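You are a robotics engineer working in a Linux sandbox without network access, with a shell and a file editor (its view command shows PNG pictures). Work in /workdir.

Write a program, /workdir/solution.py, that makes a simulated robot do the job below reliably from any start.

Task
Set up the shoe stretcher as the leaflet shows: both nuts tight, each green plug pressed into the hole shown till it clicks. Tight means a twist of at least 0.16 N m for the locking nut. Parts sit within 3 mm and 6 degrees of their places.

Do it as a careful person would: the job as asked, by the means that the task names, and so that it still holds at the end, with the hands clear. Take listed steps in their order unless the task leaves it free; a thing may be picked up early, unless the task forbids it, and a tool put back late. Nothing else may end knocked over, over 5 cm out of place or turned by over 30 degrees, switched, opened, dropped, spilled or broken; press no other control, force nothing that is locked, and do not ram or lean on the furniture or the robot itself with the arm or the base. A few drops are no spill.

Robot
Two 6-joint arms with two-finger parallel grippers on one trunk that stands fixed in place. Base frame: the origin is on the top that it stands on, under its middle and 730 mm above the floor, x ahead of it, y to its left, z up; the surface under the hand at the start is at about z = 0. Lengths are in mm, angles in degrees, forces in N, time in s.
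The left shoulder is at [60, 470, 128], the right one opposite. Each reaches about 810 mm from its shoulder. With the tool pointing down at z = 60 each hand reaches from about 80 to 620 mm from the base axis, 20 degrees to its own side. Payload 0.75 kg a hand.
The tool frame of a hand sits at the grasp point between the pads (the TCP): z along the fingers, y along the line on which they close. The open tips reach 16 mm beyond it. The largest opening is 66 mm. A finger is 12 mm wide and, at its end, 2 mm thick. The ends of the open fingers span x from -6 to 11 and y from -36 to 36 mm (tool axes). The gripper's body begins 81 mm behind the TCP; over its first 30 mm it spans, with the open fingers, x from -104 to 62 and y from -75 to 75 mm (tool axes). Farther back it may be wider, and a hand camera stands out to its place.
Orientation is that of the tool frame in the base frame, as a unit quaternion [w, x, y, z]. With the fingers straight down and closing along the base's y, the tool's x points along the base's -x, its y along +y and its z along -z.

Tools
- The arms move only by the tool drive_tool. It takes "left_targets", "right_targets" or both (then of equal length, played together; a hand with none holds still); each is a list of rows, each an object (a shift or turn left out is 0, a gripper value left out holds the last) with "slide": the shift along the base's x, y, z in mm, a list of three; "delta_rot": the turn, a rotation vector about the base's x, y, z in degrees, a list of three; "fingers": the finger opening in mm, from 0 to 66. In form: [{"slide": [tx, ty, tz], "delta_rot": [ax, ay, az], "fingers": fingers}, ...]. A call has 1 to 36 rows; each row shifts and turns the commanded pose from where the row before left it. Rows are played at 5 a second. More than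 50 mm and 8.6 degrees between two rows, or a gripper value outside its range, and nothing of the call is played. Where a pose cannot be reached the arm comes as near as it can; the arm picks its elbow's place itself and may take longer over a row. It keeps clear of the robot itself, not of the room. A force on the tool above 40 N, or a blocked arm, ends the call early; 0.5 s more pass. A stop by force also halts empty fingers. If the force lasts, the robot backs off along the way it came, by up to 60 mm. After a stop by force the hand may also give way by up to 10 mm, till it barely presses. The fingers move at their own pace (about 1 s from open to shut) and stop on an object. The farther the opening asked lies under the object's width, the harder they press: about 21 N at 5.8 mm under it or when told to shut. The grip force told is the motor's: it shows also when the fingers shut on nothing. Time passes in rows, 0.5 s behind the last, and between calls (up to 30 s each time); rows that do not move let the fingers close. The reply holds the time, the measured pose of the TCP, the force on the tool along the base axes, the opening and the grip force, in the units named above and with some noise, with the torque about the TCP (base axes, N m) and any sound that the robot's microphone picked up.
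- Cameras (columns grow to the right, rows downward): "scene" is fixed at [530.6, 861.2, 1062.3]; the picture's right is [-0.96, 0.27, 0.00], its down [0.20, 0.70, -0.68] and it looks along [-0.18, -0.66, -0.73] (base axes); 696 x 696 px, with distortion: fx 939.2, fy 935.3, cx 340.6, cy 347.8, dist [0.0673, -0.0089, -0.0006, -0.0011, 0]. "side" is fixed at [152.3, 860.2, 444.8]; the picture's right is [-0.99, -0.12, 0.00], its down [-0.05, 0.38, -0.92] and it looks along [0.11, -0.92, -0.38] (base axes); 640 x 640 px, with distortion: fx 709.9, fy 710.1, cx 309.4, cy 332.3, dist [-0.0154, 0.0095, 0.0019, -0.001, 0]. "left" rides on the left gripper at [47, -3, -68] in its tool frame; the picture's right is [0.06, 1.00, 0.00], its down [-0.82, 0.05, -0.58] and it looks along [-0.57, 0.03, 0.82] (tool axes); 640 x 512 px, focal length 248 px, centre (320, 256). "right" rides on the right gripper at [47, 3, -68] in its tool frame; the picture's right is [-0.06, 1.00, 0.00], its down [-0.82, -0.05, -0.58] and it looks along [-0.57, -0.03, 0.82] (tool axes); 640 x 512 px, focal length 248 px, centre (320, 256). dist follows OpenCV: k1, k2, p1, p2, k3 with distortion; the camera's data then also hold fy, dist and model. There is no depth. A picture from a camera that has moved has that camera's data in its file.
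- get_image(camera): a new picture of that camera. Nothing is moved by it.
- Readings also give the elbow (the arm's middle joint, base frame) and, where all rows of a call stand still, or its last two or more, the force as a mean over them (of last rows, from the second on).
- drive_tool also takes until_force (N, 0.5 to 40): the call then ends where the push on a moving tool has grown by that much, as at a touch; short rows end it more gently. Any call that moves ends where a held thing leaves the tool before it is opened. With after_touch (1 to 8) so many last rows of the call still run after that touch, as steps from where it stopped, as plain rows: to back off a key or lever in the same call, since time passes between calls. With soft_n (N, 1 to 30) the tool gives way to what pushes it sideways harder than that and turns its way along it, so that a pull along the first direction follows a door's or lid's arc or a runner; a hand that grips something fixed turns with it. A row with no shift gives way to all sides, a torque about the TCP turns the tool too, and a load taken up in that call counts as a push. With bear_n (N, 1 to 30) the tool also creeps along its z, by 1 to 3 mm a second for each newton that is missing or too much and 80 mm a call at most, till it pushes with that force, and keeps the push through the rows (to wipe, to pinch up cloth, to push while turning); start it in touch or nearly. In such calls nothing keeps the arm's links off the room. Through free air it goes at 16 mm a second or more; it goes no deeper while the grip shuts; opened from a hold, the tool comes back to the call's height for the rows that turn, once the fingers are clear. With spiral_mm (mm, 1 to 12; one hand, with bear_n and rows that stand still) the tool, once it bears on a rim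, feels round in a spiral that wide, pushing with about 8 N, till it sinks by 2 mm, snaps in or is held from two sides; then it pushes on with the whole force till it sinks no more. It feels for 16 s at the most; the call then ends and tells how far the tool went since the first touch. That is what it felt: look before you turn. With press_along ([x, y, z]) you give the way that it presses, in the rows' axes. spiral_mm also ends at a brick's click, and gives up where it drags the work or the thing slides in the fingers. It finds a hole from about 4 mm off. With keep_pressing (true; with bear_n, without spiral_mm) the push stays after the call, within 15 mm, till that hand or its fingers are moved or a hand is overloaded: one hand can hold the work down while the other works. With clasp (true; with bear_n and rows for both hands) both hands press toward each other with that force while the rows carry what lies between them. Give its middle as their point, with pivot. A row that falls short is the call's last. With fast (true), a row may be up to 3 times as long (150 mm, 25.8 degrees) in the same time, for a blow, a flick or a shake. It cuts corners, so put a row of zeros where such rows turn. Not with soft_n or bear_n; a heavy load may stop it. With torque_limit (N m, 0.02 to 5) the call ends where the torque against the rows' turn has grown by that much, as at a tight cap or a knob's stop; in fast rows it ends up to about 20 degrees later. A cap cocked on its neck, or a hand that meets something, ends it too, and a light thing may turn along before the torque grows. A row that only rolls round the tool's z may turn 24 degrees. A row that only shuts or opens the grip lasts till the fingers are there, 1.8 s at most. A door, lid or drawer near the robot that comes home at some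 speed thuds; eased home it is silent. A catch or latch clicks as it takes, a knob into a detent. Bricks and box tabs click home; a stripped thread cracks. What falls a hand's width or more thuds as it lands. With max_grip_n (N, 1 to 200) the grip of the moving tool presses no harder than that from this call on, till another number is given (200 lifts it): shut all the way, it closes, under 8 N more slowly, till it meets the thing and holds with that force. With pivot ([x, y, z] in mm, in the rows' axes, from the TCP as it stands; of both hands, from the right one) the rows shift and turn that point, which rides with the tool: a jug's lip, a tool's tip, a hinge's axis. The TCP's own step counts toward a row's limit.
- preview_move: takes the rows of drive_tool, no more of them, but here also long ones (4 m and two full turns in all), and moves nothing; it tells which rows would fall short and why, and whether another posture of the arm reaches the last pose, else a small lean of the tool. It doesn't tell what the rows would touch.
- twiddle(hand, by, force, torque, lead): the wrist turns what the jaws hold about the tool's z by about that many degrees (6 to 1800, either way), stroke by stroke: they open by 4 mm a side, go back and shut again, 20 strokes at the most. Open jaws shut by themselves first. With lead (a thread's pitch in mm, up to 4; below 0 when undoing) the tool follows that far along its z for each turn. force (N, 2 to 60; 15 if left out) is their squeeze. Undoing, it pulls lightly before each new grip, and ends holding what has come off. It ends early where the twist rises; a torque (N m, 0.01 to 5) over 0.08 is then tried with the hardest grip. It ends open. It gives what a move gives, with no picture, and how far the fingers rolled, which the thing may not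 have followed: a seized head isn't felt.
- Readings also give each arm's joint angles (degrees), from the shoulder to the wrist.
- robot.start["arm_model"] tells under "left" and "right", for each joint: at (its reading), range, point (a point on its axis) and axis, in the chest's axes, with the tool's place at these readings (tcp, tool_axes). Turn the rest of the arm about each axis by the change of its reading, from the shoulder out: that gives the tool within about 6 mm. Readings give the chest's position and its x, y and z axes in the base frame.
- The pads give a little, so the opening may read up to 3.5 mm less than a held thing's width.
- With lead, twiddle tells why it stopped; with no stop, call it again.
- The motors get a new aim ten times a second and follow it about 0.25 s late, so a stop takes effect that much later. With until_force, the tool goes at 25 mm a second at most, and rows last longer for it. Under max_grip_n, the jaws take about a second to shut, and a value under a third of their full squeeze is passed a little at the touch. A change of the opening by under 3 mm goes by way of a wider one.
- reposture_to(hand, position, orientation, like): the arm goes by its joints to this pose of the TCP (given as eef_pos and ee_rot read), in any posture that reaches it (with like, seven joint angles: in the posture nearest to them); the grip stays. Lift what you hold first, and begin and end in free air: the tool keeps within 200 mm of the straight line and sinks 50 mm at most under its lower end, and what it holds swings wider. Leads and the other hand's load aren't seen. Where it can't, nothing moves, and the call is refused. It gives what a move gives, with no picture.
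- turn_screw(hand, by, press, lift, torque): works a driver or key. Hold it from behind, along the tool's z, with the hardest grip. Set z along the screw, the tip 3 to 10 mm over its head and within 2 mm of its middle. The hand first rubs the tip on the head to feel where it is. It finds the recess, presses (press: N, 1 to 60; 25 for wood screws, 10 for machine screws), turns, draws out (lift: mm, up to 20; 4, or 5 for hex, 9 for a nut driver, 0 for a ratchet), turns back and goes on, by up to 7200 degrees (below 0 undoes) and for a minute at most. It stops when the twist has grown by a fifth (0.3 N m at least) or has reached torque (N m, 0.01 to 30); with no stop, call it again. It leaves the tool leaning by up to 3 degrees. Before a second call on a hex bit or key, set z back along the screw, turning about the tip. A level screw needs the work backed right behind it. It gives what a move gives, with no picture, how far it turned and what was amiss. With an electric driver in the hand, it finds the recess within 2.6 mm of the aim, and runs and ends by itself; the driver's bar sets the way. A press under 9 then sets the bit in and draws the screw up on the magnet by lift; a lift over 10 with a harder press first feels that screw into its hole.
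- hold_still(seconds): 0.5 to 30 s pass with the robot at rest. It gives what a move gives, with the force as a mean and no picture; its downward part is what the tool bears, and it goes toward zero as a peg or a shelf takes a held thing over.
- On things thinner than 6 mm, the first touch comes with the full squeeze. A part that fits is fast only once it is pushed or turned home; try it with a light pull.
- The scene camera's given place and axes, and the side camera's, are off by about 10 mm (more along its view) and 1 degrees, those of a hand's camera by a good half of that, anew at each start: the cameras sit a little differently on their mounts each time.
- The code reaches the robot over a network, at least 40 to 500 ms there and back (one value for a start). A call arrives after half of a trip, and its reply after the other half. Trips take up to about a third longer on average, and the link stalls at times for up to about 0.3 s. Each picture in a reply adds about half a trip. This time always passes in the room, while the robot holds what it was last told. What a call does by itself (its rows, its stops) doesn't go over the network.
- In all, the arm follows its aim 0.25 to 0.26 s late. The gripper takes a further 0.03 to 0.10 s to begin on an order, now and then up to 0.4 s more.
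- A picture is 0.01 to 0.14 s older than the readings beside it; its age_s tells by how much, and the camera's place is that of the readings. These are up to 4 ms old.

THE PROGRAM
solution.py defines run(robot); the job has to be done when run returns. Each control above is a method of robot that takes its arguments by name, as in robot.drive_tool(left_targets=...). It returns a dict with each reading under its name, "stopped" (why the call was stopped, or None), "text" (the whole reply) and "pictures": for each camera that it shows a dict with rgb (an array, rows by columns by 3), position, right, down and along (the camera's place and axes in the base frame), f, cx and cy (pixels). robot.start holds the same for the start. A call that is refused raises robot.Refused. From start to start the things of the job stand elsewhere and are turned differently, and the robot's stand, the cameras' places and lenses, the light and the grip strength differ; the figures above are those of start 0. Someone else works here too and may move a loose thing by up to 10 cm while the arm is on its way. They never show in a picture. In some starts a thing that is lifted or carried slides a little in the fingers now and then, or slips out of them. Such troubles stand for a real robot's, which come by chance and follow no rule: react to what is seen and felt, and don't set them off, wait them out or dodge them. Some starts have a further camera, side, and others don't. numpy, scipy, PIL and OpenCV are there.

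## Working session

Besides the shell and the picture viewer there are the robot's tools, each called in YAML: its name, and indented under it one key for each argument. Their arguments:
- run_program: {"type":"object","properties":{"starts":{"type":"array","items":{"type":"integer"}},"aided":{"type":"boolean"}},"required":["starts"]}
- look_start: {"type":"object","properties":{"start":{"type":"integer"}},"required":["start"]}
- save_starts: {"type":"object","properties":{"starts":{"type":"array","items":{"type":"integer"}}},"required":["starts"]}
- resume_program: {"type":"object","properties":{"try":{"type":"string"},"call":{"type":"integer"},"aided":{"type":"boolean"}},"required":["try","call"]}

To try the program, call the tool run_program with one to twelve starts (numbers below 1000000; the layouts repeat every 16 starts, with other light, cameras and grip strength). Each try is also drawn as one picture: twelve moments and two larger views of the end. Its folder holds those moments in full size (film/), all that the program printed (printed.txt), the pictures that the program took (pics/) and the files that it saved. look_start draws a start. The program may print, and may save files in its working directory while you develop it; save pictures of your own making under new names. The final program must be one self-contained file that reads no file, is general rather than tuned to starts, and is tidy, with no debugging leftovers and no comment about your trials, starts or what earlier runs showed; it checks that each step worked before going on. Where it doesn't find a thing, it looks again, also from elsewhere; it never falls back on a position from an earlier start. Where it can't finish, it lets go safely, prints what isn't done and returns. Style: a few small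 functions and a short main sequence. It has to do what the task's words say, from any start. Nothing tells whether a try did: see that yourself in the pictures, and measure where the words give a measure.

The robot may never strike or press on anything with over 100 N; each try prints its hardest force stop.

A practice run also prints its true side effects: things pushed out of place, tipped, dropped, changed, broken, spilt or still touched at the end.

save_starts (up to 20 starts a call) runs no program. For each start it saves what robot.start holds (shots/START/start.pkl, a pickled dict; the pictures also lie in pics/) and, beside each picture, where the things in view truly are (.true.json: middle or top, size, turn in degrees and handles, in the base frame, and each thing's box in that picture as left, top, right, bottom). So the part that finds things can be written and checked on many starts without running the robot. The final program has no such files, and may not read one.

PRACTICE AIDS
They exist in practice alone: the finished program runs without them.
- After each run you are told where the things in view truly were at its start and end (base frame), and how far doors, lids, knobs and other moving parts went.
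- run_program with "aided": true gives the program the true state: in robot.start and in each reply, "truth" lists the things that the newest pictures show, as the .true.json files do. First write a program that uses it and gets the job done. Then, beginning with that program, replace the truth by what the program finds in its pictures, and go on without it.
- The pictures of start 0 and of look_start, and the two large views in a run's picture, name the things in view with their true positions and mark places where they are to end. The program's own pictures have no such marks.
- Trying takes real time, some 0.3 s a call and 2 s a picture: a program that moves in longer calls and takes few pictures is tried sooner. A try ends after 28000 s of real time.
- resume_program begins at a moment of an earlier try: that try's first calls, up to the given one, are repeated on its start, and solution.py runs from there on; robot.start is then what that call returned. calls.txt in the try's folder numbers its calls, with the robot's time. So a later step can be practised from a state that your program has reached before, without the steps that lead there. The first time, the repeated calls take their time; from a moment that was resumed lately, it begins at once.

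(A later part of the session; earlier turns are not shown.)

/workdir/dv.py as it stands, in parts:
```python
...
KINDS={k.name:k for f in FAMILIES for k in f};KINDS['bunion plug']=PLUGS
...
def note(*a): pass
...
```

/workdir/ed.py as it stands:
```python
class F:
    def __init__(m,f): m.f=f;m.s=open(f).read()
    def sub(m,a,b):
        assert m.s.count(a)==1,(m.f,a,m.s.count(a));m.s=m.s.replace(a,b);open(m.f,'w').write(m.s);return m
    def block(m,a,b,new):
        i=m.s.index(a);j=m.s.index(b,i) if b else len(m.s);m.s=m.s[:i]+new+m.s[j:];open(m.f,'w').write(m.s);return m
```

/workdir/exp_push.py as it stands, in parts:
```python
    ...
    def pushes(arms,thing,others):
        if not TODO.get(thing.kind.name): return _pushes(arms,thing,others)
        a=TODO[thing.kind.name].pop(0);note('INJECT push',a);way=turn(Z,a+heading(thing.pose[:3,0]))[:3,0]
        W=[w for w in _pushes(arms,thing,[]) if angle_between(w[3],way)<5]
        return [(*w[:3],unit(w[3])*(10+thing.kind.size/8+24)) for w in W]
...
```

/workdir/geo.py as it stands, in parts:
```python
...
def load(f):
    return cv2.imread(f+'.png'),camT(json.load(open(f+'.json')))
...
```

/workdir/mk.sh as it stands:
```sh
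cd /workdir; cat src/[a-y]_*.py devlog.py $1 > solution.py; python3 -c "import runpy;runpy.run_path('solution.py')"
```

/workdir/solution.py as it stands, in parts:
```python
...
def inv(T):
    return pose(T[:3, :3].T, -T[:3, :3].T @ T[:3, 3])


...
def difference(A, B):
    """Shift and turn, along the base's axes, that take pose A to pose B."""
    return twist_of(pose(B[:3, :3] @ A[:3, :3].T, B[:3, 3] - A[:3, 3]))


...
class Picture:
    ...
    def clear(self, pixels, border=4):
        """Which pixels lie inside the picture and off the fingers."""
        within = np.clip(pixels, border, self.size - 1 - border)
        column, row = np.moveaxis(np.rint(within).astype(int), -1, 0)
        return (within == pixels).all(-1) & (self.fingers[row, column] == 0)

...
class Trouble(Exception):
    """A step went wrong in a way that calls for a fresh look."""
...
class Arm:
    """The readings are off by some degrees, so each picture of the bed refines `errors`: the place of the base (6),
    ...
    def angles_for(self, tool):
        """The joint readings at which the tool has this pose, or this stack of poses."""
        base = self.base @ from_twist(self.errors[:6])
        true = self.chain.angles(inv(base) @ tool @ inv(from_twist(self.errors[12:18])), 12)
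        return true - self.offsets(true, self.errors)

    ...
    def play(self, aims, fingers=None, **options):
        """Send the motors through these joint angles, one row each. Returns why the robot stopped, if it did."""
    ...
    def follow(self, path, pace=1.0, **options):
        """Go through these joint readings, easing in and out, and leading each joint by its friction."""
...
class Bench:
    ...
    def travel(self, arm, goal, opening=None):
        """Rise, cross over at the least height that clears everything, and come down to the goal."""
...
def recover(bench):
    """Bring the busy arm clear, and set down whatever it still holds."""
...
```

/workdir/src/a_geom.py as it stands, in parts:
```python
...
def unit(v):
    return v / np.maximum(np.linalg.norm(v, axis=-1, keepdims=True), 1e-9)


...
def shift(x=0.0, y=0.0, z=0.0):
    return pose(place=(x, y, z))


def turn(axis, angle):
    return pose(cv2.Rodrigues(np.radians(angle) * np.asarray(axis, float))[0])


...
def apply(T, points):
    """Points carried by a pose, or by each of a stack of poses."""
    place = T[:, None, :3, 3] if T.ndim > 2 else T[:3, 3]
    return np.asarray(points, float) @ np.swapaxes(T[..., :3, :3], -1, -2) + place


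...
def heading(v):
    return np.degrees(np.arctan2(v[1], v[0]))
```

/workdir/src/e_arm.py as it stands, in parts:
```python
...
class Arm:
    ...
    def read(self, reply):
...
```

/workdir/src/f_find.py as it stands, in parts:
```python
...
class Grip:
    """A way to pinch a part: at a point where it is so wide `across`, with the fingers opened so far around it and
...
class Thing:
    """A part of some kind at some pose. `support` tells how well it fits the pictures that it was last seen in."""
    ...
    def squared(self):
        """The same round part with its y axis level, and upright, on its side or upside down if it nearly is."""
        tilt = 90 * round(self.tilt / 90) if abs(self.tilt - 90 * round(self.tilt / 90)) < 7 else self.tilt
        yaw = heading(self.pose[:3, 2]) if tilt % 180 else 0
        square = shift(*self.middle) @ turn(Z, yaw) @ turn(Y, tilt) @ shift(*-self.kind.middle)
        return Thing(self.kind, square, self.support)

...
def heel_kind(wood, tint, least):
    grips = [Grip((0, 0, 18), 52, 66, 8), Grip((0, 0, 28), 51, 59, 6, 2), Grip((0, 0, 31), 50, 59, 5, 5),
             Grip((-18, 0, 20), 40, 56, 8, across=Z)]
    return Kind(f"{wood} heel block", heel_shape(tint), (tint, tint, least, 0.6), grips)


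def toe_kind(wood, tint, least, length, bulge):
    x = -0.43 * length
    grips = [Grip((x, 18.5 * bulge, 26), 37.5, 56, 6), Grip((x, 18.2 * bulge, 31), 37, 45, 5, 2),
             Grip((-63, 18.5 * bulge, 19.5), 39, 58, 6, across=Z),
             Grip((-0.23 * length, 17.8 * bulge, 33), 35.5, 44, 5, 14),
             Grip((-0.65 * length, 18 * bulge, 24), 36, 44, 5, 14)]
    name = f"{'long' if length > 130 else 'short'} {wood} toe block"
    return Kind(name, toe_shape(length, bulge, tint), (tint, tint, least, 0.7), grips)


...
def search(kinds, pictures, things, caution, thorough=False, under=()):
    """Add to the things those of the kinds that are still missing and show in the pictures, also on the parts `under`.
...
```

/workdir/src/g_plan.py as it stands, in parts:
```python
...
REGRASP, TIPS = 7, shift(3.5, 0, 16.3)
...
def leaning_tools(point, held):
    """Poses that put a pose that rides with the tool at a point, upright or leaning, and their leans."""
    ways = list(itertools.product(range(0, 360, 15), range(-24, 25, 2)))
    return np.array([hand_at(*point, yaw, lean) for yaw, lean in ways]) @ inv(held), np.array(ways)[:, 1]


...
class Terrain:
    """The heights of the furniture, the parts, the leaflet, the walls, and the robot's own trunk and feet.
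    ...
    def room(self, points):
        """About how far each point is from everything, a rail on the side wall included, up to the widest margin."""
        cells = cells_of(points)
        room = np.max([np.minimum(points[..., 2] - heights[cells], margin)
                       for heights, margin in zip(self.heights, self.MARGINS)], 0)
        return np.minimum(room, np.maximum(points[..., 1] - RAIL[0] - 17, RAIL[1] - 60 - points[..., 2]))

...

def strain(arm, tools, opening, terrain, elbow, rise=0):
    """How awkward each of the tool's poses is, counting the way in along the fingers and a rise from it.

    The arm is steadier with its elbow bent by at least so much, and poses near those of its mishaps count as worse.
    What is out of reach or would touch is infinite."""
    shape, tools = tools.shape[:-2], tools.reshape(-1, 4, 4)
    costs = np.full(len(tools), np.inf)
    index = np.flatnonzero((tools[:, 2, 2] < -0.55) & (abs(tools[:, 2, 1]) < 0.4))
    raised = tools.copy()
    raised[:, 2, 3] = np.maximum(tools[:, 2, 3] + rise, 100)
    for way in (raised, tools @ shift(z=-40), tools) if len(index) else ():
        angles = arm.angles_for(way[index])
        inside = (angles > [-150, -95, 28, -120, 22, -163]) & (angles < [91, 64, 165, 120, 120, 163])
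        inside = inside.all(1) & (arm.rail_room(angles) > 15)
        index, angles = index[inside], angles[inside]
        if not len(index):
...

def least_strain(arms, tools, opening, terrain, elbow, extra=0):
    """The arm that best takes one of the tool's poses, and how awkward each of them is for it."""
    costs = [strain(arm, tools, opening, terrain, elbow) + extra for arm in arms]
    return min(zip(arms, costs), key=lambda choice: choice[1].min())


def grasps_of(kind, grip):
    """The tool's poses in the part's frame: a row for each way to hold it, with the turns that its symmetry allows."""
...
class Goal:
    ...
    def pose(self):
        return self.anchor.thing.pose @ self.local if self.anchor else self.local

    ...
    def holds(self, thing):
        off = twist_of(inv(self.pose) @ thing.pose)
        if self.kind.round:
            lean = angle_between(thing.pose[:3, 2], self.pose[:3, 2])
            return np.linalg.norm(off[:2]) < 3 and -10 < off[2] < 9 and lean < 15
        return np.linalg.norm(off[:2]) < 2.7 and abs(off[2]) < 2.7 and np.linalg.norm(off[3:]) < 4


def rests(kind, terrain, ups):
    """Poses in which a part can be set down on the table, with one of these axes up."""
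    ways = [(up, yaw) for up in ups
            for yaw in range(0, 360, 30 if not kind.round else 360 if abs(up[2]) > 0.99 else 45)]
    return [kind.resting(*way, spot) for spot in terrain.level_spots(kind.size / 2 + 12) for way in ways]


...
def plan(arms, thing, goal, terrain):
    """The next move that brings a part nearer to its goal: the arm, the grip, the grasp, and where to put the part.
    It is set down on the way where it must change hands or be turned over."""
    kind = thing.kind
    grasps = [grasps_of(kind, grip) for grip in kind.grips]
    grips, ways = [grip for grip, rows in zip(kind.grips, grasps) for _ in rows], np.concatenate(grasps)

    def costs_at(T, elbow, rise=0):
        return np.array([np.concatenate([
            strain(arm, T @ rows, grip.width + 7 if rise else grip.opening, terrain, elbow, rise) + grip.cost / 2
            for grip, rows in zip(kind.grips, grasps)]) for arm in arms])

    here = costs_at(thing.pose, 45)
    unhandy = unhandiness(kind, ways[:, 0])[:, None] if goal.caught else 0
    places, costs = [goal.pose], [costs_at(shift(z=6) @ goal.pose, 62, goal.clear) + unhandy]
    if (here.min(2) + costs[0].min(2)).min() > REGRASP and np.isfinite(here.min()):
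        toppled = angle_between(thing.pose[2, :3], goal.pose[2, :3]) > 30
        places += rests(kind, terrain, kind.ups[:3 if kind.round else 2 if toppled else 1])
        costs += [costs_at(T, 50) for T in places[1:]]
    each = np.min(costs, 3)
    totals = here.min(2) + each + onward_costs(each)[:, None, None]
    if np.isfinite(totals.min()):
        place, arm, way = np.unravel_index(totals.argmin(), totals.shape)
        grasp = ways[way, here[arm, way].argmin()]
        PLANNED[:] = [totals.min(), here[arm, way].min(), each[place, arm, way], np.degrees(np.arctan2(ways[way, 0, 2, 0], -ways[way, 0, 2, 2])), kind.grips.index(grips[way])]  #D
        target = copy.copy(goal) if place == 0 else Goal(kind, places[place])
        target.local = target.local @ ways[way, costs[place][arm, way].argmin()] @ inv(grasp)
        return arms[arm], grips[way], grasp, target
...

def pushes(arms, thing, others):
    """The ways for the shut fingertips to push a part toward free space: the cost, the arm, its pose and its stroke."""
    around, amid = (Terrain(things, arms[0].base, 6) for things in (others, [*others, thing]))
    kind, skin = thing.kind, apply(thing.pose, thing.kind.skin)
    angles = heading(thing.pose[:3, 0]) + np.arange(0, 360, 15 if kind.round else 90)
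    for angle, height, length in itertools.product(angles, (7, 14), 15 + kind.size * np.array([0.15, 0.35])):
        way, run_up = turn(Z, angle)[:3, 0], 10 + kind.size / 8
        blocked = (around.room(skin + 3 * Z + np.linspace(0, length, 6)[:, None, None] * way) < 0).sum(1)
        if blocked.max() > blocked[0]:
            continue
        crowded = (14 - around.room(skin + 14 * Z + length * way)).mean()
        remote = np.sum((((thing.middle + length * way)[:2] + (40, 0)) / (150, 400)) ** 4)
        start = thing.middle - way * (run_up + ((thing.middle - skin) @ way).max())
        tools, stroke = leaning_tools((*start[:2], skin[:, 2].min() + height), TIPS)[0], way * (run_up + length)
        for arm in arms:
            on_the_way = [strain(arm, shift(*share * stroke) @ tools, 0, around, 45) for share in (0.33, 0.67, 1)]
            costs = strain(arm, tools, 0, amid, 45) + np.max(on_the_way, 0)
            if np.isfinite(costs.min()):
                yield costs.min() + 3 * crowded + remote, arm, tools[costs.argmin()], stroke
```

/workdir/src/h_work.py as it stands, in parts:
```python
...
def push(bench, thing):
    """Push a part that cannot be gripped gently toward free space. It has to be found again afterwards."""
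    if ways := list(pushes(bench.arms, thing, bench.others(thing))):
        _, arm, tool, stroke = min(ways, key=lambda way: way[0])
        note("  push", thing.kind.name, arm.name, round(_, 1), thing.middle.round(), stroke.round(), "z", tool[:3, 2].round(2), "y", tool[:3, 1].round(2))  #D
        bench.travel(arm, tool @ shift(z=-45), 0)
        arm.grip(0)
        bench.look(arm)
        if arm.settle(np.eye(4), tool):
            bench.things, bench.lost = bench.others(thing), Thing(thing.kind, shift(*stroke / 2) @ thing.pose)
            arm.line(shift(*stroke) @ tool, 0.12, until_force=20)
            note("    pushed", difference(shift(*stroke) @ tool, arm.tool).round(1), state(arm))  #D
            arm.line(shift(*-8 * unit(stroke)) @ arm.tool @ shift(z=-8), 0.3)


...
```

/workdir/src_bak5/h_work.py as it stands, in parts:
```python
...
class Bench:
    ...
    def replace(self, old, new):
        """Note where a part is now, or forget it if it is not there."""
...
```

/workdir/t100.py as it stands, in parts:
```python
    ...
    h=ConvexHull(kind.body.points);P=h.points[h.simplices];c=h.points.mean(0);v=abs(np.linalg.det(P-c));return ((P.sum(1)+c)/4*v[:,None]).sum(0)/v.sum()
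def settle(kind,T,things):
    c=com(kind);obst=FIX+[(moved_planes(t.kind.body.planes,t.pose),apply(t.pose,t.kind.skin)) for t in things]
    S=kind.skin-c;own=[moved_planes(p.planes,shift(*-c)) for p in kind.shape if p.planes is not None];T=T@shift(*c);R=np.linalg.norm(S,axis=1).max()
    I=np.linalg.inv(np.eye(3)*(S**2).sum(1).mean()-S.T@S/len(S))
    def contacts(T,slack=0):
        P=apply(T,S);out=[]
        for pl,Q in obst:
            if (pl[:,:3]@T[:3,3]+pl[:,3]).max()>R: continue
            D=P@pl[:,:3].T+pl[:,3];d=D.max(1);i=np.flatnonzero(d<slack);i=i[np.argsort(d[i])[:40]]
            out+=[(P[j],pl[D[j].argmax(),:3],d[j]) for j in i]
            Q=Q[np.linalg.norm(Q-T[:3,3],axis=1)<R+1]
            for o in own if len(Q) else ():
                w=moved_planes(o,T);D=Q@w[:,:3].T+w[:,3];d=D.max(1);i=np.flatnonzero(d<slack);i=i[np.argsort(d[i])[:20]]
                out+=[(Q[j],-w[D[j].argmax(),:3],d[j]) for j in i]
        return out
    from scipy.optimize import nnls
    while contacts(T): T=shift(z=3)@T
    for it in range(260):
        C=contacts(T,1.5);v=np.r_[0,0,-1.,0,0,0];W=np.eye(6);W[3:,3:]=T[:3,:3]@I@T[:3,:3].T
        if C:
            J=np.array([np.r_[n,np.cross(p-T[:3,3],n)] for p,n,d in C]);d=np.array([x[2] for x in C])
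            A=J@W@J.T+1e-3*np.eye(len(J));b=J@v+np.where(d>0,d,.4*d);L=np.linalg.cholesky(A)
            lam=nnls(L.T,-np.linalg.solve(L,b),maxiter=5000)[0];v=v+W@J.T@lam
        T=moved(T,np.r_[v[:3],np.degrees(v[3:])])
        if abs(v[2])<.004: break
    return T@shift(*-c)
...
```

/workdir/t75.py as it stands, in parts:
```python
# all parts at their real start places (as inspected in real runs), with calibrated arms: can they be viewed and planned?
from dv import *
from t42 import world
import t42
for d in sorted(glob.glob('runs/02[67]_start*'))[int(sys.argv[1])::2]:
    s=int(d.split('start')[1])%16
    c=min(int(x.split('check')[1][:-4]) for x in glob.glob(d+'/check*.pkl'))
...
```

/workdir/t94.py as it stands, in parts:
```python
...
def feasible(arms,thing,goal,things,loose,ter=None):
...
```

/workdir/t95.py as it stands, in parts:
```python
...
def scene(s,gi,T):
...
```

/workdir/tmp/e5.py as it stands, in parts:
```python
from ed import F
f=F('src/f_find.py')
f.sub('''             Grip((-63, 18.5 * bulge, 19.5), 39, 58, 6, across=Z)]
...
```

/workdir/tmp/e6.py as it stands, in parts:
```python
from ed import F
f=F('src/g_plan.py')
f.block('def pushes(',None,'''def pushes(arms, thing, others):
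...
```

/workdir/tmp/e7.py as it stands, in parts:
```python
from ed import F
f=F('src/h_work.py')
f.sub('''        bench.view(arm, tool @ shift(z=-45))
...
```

```bash
cd /workdir && grep -l -E "left the tool|slipped out" runs/0{1[6-9],2[0-35-9],3,4}*/printed.txt | tr '\n' ' '; echo; ls -d runs/0{1[6-9],2[0-35-9],3,4}* | wc -l; for f in $(grep -l -E "TROUBLE.*(left the tool|slipped out)" runs/0{1[6-9],2[0-35-9],3,4}*/log.txt); do echo $f; grep -E "move t|TROUBLE.*(left the tool|slipped out)|drive_tool.*left the tool" $f | grep -B1 -E "drive_tool.*left the tool|slipped out" | grep -v "^--" | cut -c1-110; done | head -70; sed -n 640,660p runs/041_start523/calls.txt | cut -c1-60; cat exp_inject.py
```

```text
runs/039_start135/printed.txt runs/039_start138/printed.txt runs/039_start500/printed.txt runs/041_start515/printed.txt runs/041_start516/printed.txt runs/041_start520/printed.txt runs/041_start523/printed.txt 
142
runs/021_start52/log.txt
  move t678 long dark toe block right [ 0.  0.  0. -0.] [  95. -178.   37.] -> [ 10. -63.  40.] tilt 0
   [525 drive_tool t804] stopped in row 6 (right hand): the held thing left the tool; the commanded pose is no
runs/023_start58/log.txt
  move t913 short dark toe block right [ 0.7  0.   0.7 -5.   0. ] [  39. -267.   38.] -> [ 10. -81.  40.] tilt
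   [647 drive_tool t928] stopped in row 1 (right hand): the held thing left the tool; the commanded pose is no
runs/026_start75/log.txt
  move t721 long pale toe block left [ 0.3  0.1  0.2 -5.   0. ] [ 29. 188.  37.] -> [10. 63. 40.] tilt 0
   [443 drive_tool t738] stopped in row 6 (left hand): the held thing left the tool; the commanded pose is now
  move t838 long dark toe block right [ 0.  0.  0. -0.  0.] [  29. -188.   38.] -> [ 10. -63.  40.] tilt 1
   [529 drive_tool t865] stopped in row 5 (right hand): the held thing left the tool; the commanded pose is no
runs/027_start85/log.txt
  move t872 short dark toe block right [ 0.8  0.   0.8 -0.   0. ] [  40. -267.   37.] -> [ 10. -81.  40.] tilt
   [635 drive_tool t889] stopped in row 4 (right hand): the held thing left the tool; the commanded pose is no
runs/027_start86/log.txt
  move t176 dark heel block right [1.1 0.8 0.3 5.  0. ] [  62. -355.   31.] -> [ 95. -72.  40.] tilt 1
   [115 drive_tool t203] stopped in row 4 (right hand): the held thing left the tool; the commanded pose is no
runs/028_start103/log.txt
  move t548 locking nut left [  2.4   1.1   1.2 -15.    0. ] [-167.  242.   11.] -> [95. 72. 87.] tilt 21
   [355 drive_tool t670] stopped in row 3 (left hand): the held thing left the tool; the commanded pose is now
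runs/028_start107/log.txt
  move t537 locking nut left [ 2.6  0.9  1.7 15.   0. ] [-197.  101.    9.] -> [95. 72. 87.] tilt 0
   [384 drive_tool t683] stopped in row 17 (left hand): the held thing left the tool; the commanded pose is no
  move t920 long dark toe block right [ 3.   1.8  1.2 -0.   1. ] [  52. -209.   38.] -> [ 10. -63.  40.] tilt 
   [551 drive_tool t938] stopped in row 5 (right hand): the held thing left the tool; the commanded pose is no
runs/036_start129/log.txt
  move t1123 short dark toe block right [ 0.9  0.   0.9 -0.   0. ] [  55. -267.   37.] -> [ 10. -81.  40.] til
   [684 drive_tool t1139] stopped in row 2 (right hand): the held thing left the tool; the commanded pose is n
runs/036_start131/log.txt
  move t868 short pale toe block left [ 0.7  0.1  0.6 -0.   0. ] [-198.  183.   33.] -> [10. 81. 40.] tilt 7
   [467 drive_tool t886] stopped in row 1 (left hand): the held thing left the tool; the commanded pose is now
runs/037_start129/log.txt
  move t220 dark heel block right [ 0.  0.  0. -0.  0.] [  62. -356.   31.] -> [ 95. -72.  40.] tilt 1
   [140 drive_tool t242] stopped in row 4 (right hand): the held thing left the tool; the commanded pose is no
runs/039_start135/log.txt
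  move t254 short dark toe block right [ 0.5  0.   0.4 -0.   0. ] [  40. -267.   37.] -> [ 10. -81.  40.] tilt
   [152 drive_tool t271] stopped in row 1 (right hand): the held thing left the tool; the commanded pose is no
runs/039_start138/log.txt
  move t416 pale heel block left [ 16.5   4.1   2.9 -45.    0. ] [ 72. 351.  44.] -> [ 68. 345.  12.] tilt 100
   [218 drive_tool t434] stopped in row 4 (left hand): the held thing left the tool; the commanded pose is now
runs/039_start500/log.txt
  move t797 long dark toe block right [ 0.  0.  0. -0.  0.] [  94. -177.   38.] -> [ 10. -63.  40.] tilt 0
   [567 drive_tool t815] stopped in row 6 (right hand): the held thing left the tool; the commanded pose is no
  move t866 short dark toe block right [ 1.1  0.   1.1 -0.   0. ] [-210. -140.   26.] -> [ 10. -81.  40.] tilt
   [628 drive_tool t880] stopped in row 1 (right hand): the held thing left the tool; the commanded pose is no
640 868.3 s get_image
641 870.0 s drive_tool
642 870.8 s drive_tool
643 870.9 s get_image
644 872.0 s drive_tool
645 872.8 s drive_tool
646 873.7 s drive_tool
647 875.1 s drive_tool
648 876.7 s drive_tool
649 878.4 s drive_tool
650 880.5 s drive_tool
651 881.9 s drive_tool
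652 882.7 s drive_tool
653 883.5 s reposture_to
654 885.3 s drive_tool
655 886.1 s reposture_to
656 888.2 s drive_tool
657 888.3 s get_image
658 894.5 s drive_tool
659 894.5 s get_image
660 902.1 s drive_tool
CAP=2600
S=int(os.getcwd().split('start')[-1]) if 'start' in os.getcwd() else -1
INJECT={68:([0,1],{'pale heel block':('list',60),'dark heel block':('lean',60)}),
        69:([4,7],{'long pale toe block':('list',60),'short dark toe block':('list',-60)}),
        70:([4,5,10,11],{'plug':('over',0),'plug ':('over',14)}),
        71:([0,1,2],{'dark heel block':('bed',0),'locking nut':('bed',0)})}
if S in INJECT:
    CAP=1500;keep,todo=INJECT[S];_leaflet=leaflet;_seat=seat
    def leaflet():
        g=_leaflet();return [g[i] for i in keep]
    def seat(bench,arm,goal):
        key=next((k for k in todo if k.strip()==goal.kind.name),None)
        if key and goal.caught:
            how,v=todo.pop(key);note('INJECT',key,how,v)
            if how=='over': bench.travel(arm,shift(v,0,goal.clear+20)@goal.pose@inv(arm.held.pose))
            elif how=='bed': bench.travel(arm,shift(-90,-20,45 if goal.kind.round else 60)@goal.pose@inv(arm.held.pose))
            else:
                arm.line(shift(z=115-arm.tool[2,3])@arm.tool);arm.line(arm.tool@turn(X if how=='list' else Y,v))
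            arm.play([arm.aim]*4,66)
            if how in('list','lean'): arm.line(arm.tool@turn(X if how=='list' else Y,-v))
            raise Trouble('injected drop')
        return _seat(bench,arm,goal)
```

```bash
cd /workdir
cat > t101.py <<'EOF'
from dv import *
import dv
from t95 import scene
from t94 import feasible
D=[d for f in (1,2) for d in pickle.load(open('tmp/drops%d.pkl'%f,'rb'))]
D=[d for d in D if d[3]<0 and d[1] in (0,1,4,5,6,7)][int(sys.argv[1])::2]
src=open('src/g_plan.py').read();i=src.index('def strain');j=src.index('def least_strain')
import collections;C=collections.Counter()
for s,gi,T,r in D:
    arms,things,loose,g,t=scene(s,gi,T);ter=Terrain(things,arms[0].base,6);k=t.kind;res=[]
    for lim in ('0.4','0.65'):
        exec(src[i:j].replace('< 0.4','< '+lim),vars(dv))
        here=min(dv.strain(a,T@grasps_of(k,gr),gr.opening,ter,45).min() for a in arms for gr in k.grips)
        res.append('none' if here==np.inf else 'route' if feasible(arms,t,g,things,loose)>=0 else 'noroute')
    C[k.name.split()[-2],*res]+=1
print(sorted(C.items()))
EOF
(timeout 560 python3 t101.py 0 > o0.txt 2>&1 &  timeout 560 python3 t101.py 1 > o1.txt 2>&1; wait); cat o0.txt o1.txt; grep -h "held sup" runs/0{26,27,28,35,36,37,40}*/log.txt | python3 -c "
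import sys,re,numpy as np
D=[np.array(re.search(r'd \[(.*?)\]',l).group(1).split(),float) for l in sys.stdin]
D=np.array(D);n=np.linalg.norm(D[:,:3],axis=1);print(len(D),[(k,int((n>k).sum())) for k in (3,4,5,6,8,10)]);print(D[n>5.5].tolist())"
```

```text
[(('heel', 'none', 'none'), 12), (('heel', 'none', 'noroute'), 1), (('heel', 'noroute', 'noroute'), 8), (('toe', 'none', 'none'), 27), (('toe', 'none', 'noroute'), 2), (('toe', 'none', 'route'), 12), (('toe', 'noroute', 'noroute'), 2)]
[(('heel', 'none', 'none'), 12), (('heel', 'none', 'noroute'), 1), (('heel', 'none', 'route'), 1), (('heel', 'noroute', 'noroute'), 10), (('toe', 'none', 'none'), 20), (('toe', 'none', 'noroute'), 6), (('toe', 'none', 'route'), 9), (('toe', 'noroute', 'noroute'), 4)]
1867 [(3, 23), (4, 14), (5, 8), (6, 3), (8, 1), (10, 0)]
[[-4.5, -0.2, 3.5, 0.3, -0.5, 0.5], [-5.2, 0.1, 1.9, -0.6, -3.7, 0.1], [-7.9, -0.2, 4.7, 0.3, -6.5, 0.1], [-0.1, -0.3, 6.3, -0.7, 2.8, 0.3], [-2.0, 0.4, 5.8, -0.0, 2.3, -0.3]]
```

```bash
cd /workdir && cat > tmp/e.py <<'EOF'
from ed import *
f=F('t100.py')
f.sub('def settle(kind,T,things):','def settle(kind,T,things,way=None,end=None):')
f.sub('''W=np.eye(6);''','''W=np.eye(6);pushing=way is not None and it<130 and ((apply(T,S)-end)@way).min()<3;v[:3]+=way if pushing else 0;''')
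f.sub('if abs(v[2])<.004: break','if abs(v[2])<.004 and not pushing: break')
EOF
PYTHONPATH=. python3 tmp/e.py; cat > t102.py <<'EOF'
# closed loop: pushes (quasi-static) until grippable
from dv import *
from t95 import scene
from t94 import feasible
from t100 import settle
import collections
D=[d for f in (1,2) for d in pickle.load(open('tmp/drops%d.pkl'%f,'rb'))]
k=KINDS['long dark toe block'];D.append((11,6,shift(-57,12,47)@turn(Z,-9)@turn(X,-90)@shift(*-k.middle),-1))
G=eval(sys.argv[2]);ONLY=eval(sys.argv[3]) if len(sys.argv)>3 else range(999)
D=[(n,*d) for n,d in enumerate(D) if d[3]<0 and d[1] in G and n in ONLY][::-1][int(sys.argv[1])::2];C=collections.Counter()
def grippable(arms,t,things):
    ter=Terrain(things,arms[0].base,6)
    return min(strain(a,t.pose@grasps_of(t.kind,gr),gr.opening,ter,45).min() for a in arms for gr in t.kind.grips)<np.inf
for n,s,gi,T,r in D:
    arms,things,loose,g,t=scene(s,gi,T);k=t.kind;hist='';res='loop'
    for p in range(5):
        hist+=' %s t%.0f'%(t.middle.round().astype(int),t.tilt)
        if g.holds(t) or grippable(arms,t,things): res=p;break
        W=list(pushes(arms,t,things))
        if not W: res='stuck';break
        c,arm,tool,stroke=min(W,key=lambda w:w[0]);hist+=' >%s'%stroke[:2].round().astype(int);arm.mishaps.append(tool@shift(z=-45))
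        t=Thing(k,settle(k,t.pose,things,unit(stroke),(tool@TIPS)[:3,3]+stroke));t=t.squared() if k.round else t
    C[k.name.split()[-2] if 'block' in k.name else k.name,str(res)]+=1
    if res in('stuck','loop'): print(n,gi,res,hist[:120],flush=True)
print(sorted(C.items()))
EOF
cat > t102.sh <<'EOF'
(timeout 570 python3 t102.py 0 "$@" > o0.txt 2>&1 &  timeout 570 python3 t102.py 1 "$@" > o1.txt 2>&1; wait)
EOF
time sh t102.sh "(0,1,4,5,6,7)"; tail -qn1 o0.txt o1.txt
```

```text
[(('heel', '0'), 10), (('heel', '1'), 7), (('heel', '2'), 2), (('heel', '4'), 1), (('heel', 'stuck'), 4), (('toe', '0'), 4), (('toe', '1'), 8), (('toe', '2'), 4), (('toe', '3'), 3), (('toe', 'loop'), 10), (('toe', 'stuck'), 11)]
[(('heel', '0'), 8), (('heel', '1'), 8), (('heel', '2'), 1), (('heel', 'loop'), 1), (('heel', 'stuck'), 3), (('toe', '0'), 2), (('toe', '1'), 10), (('toe', '2'), 5), (('toe', '3'), 6), (('toe', '4'), 2), (('toe', 'loop'), 6), (('toe', 'stuck'), 12)]
real	2m34.857s
user	4m59.685s
sys	0m2.042s
```

```bash
cd /workdir && cat > tmp/e.py <<'EOF'
from ed import *
f=F('src/g_plan.py')
f.sub("(abs(tools[:, 2, 1]) < 0.4)","(abs(tools[:, 2, 1]) < 0.65)")
f.sub('''        places += rests(kind, terrain, kind.ups[:3 if kind.round else 2 if toppled else 1])
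''','''        as_it_lies = max(kind.ups[1:], key=lambda up: up @ thing.pose[2, :3])
        ups = kind.ups[:3] if kind.round else kind.ups[:2] + [as_it_lies] if toppled else [Z]
        places += rests(kind, terrain, ups)
''')
f.block('def pushes(',None,'''def pushes(arms, thing, others):
    """The ways for the shut fingertips to push a part toward free space: the cost, the arm, its pose and its stroke.
    The part may graze its neighbours, but its core must not run into them."""
    around, amid = (Terrain(things, arms[0].base, 6) for things in (others, [*others, thing]))
    kind, skin = thing.kind, apply(thing.pose, thing.kind.skin)
    core = apply(thing.pose, kind.skin - 7 * (kind.skin - kind.middle) / np.ptp(kind.skin, axis=0))
    angles = heading(thing.pose[:3, 0]) + np.arange(0, 360, 15 if kind.round else 45)
    heights = skin[:, 2].min() + np.array([7, 14] if kind.round else [7, 14, 28])
    for angle, height, length in itertools.product(angles, heights, 15 + kind.size * np.array([0.05, 0.15, 0.35])):
        way, run_up = turn(Z, angle)[:3, 0], 10 + kind.size / 8
        blocked = (around.room(core + np.linspace(0, length, 6)[:, None, None] * way) < 0).mean(1)
        if blocked.max() > blocked[0] + 0.01:
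            continue
        crowded = (14 - around.room(skin + 14 * Z + length * way)).mean()
        remote = np.sum((((thing.middle + length * way)[:2] + (40, 0)) / (150, 400)) ** 4)
        behind = skin[abs((skin - thing.middle) @ np.cross(Z, way)) < 10]
        start = thing.middle - way * (run_up + ((thing.middle - behind) @ way).max())
        tools, stroke = leaning_tools((*start[:2], height), TIPS)[0], way * (run_up + length)
        for arm in arms:
            on_the_way = [strain(arm, shift(*share * stroke) @ tools, 0, around, 45) for share in (0.33, 0.67, 1)]
            costs = strain(arm, tools, 0, amid, 45) + np.max(on_the_way, 0)
            if np.isfinite(costs.min()):
                yield costs.min() + 3 * crowded + remote + (height - heights[0]) / 7, arm, tools[costs.argmin()], stroke
''')
f=F('src/f_find.py')
f.sub('''             Grip((-18, 0, 20), 40, 56, 8, across=Z)]''','''             Grip((-18, 0, 20), 40, 56, 8, 0, Z), Grip((-16, 0, 20), 40, 48, -3, 6, Z)]''')
f.sub('''             Grip((-63, 18.5 * bulge, 19.5), 39, 58, 6, across=Z),''','''             Grip((-63, 18.5 * bulge, 19.5), 39, 58, 6, 0, Z), Grip((-63, 18.5 * bulge, 19.5), 39, 48, 0, 6, Z),''')
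EOF
PYTHONPATH=. python3 tmp/e.py; time sh t102.sh "(0,1,4,5,6,7)"; cat o0.txt o1.txt
```

```text
253 1 stuck  [163 -88  35] t50 >[  4 -36] [ 174 -111   31] t32
246 6 loop  [-75   1  58] t14 >[ 90 -16] [-65   7  58] t14 >[ 89 -21] [-62   7  58] t14 >[ 89 -21] [-58   7  58] t14 >[ 89 -20] [-5
139 7 loop  [ -43 -159   26] t143 >[82 -3] [  19 -161   25] t149 >[82 -4] [  80 -164   25] t149 >[46 -2] [ 104 -166   25] t149 >[46
30 6 loop  [-29  -9  43] t138 >[63 10] [-26  -6  43] t132 >[49  7] [-23  -6  44] t129 >[49  8] [-20  -5  44] t126 >[49  7] [-18  -
[(('heel', '0'), 14), (('heel', '1'), 4), (('heel', '2'), 2), (('heel', '3'), 3), (('heel', 'stuck'), 1), (('toe', '0'), 21), (('toe', '1'), 14), (('toe', '2'), 1), (('toe', '3'), 1), (('toe', 'loop'), 3)]
151 7 loop  [ -51 -160   26] t143 >[82 -8] [  10 -165   25] t149 >[81 -9] [  71 -172   25] t149 >[-46   5] [  46 -169   25] t149 >[
103 7 loop  [-34 -96  71] t60 >[-82   1] [-109  -96   56] t96 >[ 53 -62] [ -71 -159   25] t149 >[82 -4] [ -10 -161   25] t149 >[82 
90 6 loop  [-51 -54  71] t48 >[-7 63] [-56  -9  42] t143 >[91 10] [12 -3 41] t149 >[63  6] [21 -6 43] t132 >[90 14] [24 -6 44] t12
[(('heel', '0'), 16), (('heel', '1'), 5), (('toe', '0'), 17), (('toe', '1'), 17), (('toe', '2'), 2), (('toe', '3'), 3), (('toe', '4'), 1), (('toe', 'loop'), 3)]
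real	4m14.833s
user	7m43.679s
sys	0m1.300s
```

```bash
cd /workdir && cat > tmp/e.py <<'EOF'
from ed import *
f=F('src/f_find.py')
f.sub('''             Grip((-0.23 * length, 17.8 * bulge, 33), 35.5, 44, 5, 14),
''','''             Grip((x, 18.5 * bulge, 8), 37.5, 48, 6, 6), Grip((-0.23 * length, 17.8 * bulge, 33), 35.5, 44, 5, 14),
''')
f=F('src/h_work.py')
f.sub('''    """Push a part that cannot be gripped gently toward free space. It has to be found again afterwards."""
''','''    """Push a part that cannot be gripped gently toward free space. It has to be found again afterwards.
    The more has gone wrong with it, the more the choice of the push is varied."""
''')
f.sub('''        _, arm, tool, stroke = min(ways, key=lambda way: way[0])
''','''        variety = 2 * sum(len(arm.mishaps) for arm in bench.arms)
        _, arm, tool, stroke = min(ways, key=lambda way: way[0] + variety * bench.random.random())
''')
F('t102.py').sub("key=lambda w:w[0])","key=lambda w:w[0]+2*(p+1)*np.random.rand())")
EOF
PYTHONPATH=. python3 tmp/e.py; sh t102.sh "(0,1,4,5,6,7)" "(253,246,139,30,151,103,90,360)"; cat o0.txt o1.txt; time sh t102.sh "(2,3,8,9,10,11)"; cat o0.txt o1.txt
```

```text
246 6 loop  [-75   1  58] t14 >[ 90 -16] [-65   7  58] t14 >[ 89 -21] [-62   7  58] t14 >[ 89 -21] [-58   7  58] t14 >[ 89 -20] [-5
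139 7 loop  [ -43 -159   26] t143 >[82 -3] [  19 -161   25] t149 >[82 -4] [  80 -164   25] t149 >[-46   2] [  55 -163   25] t149 >[
90 6 loop  [-51 -54  71] t48 >[63  7] [ -7 -51  72] t46 >[-7 63] [-9 -6 44] t129 >[63 10] [-6 -5 44] t126 >[63  9] [-4 -2 44] t122
[(('toe', '1'), 1), (('toe', 'loop'), 3)]
253 1 stuck  [163 -88  35] t50 >[-5 42] [171 -57  33] t43 >[-11  35] [172 -33  32] t47 >[-17 -53] [181 -81  30] t31 >[-9 55] [187 -3
151 7 loop  [ -51 -160   26] t143 >[82 -8] [  10 -165   25] t149 >[58 -6] [  47 -169   25] t149 >[-58   6] [  10 -165   25] t149 >[
30 6 loop  [-29  -9  43] t138 >[63 10] [-26  -6  43] t132 >[90 14] [-23  -6  44] t129 >[49  8] [-20  -5  44] t126 >[49  7] [-18  -
[(('heel', 'stuck'), 1), (('toe', '2'), 1), (('toe', 'loop'), 2)]
Still running in the background as job /tmp/bash_jobs.1000/ce7bc39a7b9b (pid 6821).
```

```bash
cd /workdir && cut -c1-100 o0.txt o1.txt
```

```text
359 11 loop  [-18  17  37] t124 >[34  2] [ 8 18 37] t121 >[-25 -17] [-9  7 37] t121 >[30  2] [12  8 
339 3 stuck  [119  37  55] t90 >[36 14] [149  48  27] t90
334 10 stuck  [-119   85   37] t126 >[  9 -27] [-112   72   37] t117
323 11 loop  [-28  17  38] t90 >[-28  -2] [-47  16  38] t90 >[-30  -2] [-68  14  38] t90 >[30 -5] [-
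291 3 stuck  [153  78  25] t36 >[ 4 39] [171 106   6] t180 >[ -8 -29] [170  86   6] t180
262 10 stuck  [-99  73  72] t90 >[-34  -3] [-124   73   37] t117 >[28 -1] [-111   72   37] t121
250 10 stuck  [-119   83   37] t137
218 2 stuck  [167 -47  14] t44
164 8 stuck  [ -12 -124   37] t90
130 10 stuck  [-96  72  72] t120 >[-34   2] [-122   73   37] t121 >[28 -2] [-108   72   37] t121
81 9 stuck  [-121  -83   37] t120
58 10 stuck  [-56 128  38] t90 >[34  3] [-30 125  37] t90
46 10 stuck  [-54  72  83] t90 >[-34   0] [-80  73  77] t127 >[-34   5] [-106   72   67] t142 >[-30 
27 3 stuck  [168  80  14] t43 >[  0 -33] [169  57  13] t22
[(('locking nut', '0'), 3), (('locking nut', '1'), 5), (('locking nut', '2'), 1), (('locking nut', '
322 10 stuck  [-116   74   36] t164
287 11 loop  [-2 20 38] t107 >[34  3] [23 22 37] t121 >[-17 -30] [11  1 37] t121 >[-30   5] [-10   4
274 10 stuck  [-121   85   37] t120
239 11 loop  [-25  14  37] t121 >[-34  -4] [-50  10  37] t121 >[-30  -4] [-71   8  37] t121 >[34 -5]
236 8 loop  [-35 -17  37] t120 >[34  2] [-10 -15  37] t121 >[-30   7] [-31 -11  37] t121 >[-34   7] 
```

```bash
cd /workdir && sed -i 's/\[7, 14, 28\]/[7, 14, 21, 28]/' src/g_plan.py && cat > exp_drop.py <<'EOF'
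CAP=1900
S=int(os.getcwd().split('start')[-1]) if 'start' in os.getcwd() else 0
_leaflet=leaflet;_seat=seat;_achieve=achieve;_swing=Arm.swing_to;RNG=np.random.default_rng(S);DONE=set();ARMED=[]
def leaflet():
    g=_leaflet();return g[:2]+g[4:8]
def drop(arm,how):
    note('INJECT',arm.held.kind.name,how,(arm.tool@arm.held.pose@shift(*arm.held.kind.middle))[:3,3].round())
    arm.play([arm.aim]*3,min(arm.opening+10,66));raise Trouble('injected drop')
def swing_to(arm,goal,**o):
    if ARMED:
        ARMED.clear();d=np.linalg.norm(difference(arm.tool,goal)[:3]);f=max(1-RNG.uniform(0,130)/d,.2)
        a=arm.angles+(arm.angles_for(goal)-arm.angles)*f;a[3:5]+=RNG.normal(size=2)*3;arm.follow([a]);drop(arm,'swing')
    return _swing(arm,goal,**o)
Arm.swing_to=swing_to
def seat(bench,arm,goal):
    if goal.caught and goal.kind.name not in DONE and ('toe' in goal.kind.name or (S+len(goal.kind.name)+('pale' in goal.kind.name))%2):
        DONE.add(goal.kind.name)
        if RNG.random()<.55: ARMED.append(1)
        bench.travel(arm,shift(*RNG.normal(size=2)*(2,3),goal.clear+RNG.uniform(20,35))@goal.pose@inv(arm.held.pose));drop(arm,'over')
    return _seat(bench,arm,goal)
def achieve(bench,goals):
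    goals=[g for g in goals if g.tries<24]
    try: _achieve(bench,goals)
    except Trouble as t:
        note('GAVE UP',t);print('GAVE UP',t);recover(bench);achieve(bench,goals)
_print=print
def print(*a,**k):
    if a[0]!='Trying again:': _print(*a,**k)
EOF
sh mk.sh exp_drop.py && python3 -c "import ast;ast.parse(open('solution.py').read())"; python3 t75.py 2>&1 | tail -4 | cut -c1-200
```

```text
  File "/workdir/t75.py", line 5, in <module>
    for d in sorted(glob.glob('runs/02[67]_start*'))[int(sys.argv[1])::2]:
                                                         ~~~~~~~~^^^
IndexError: list index out of range
```

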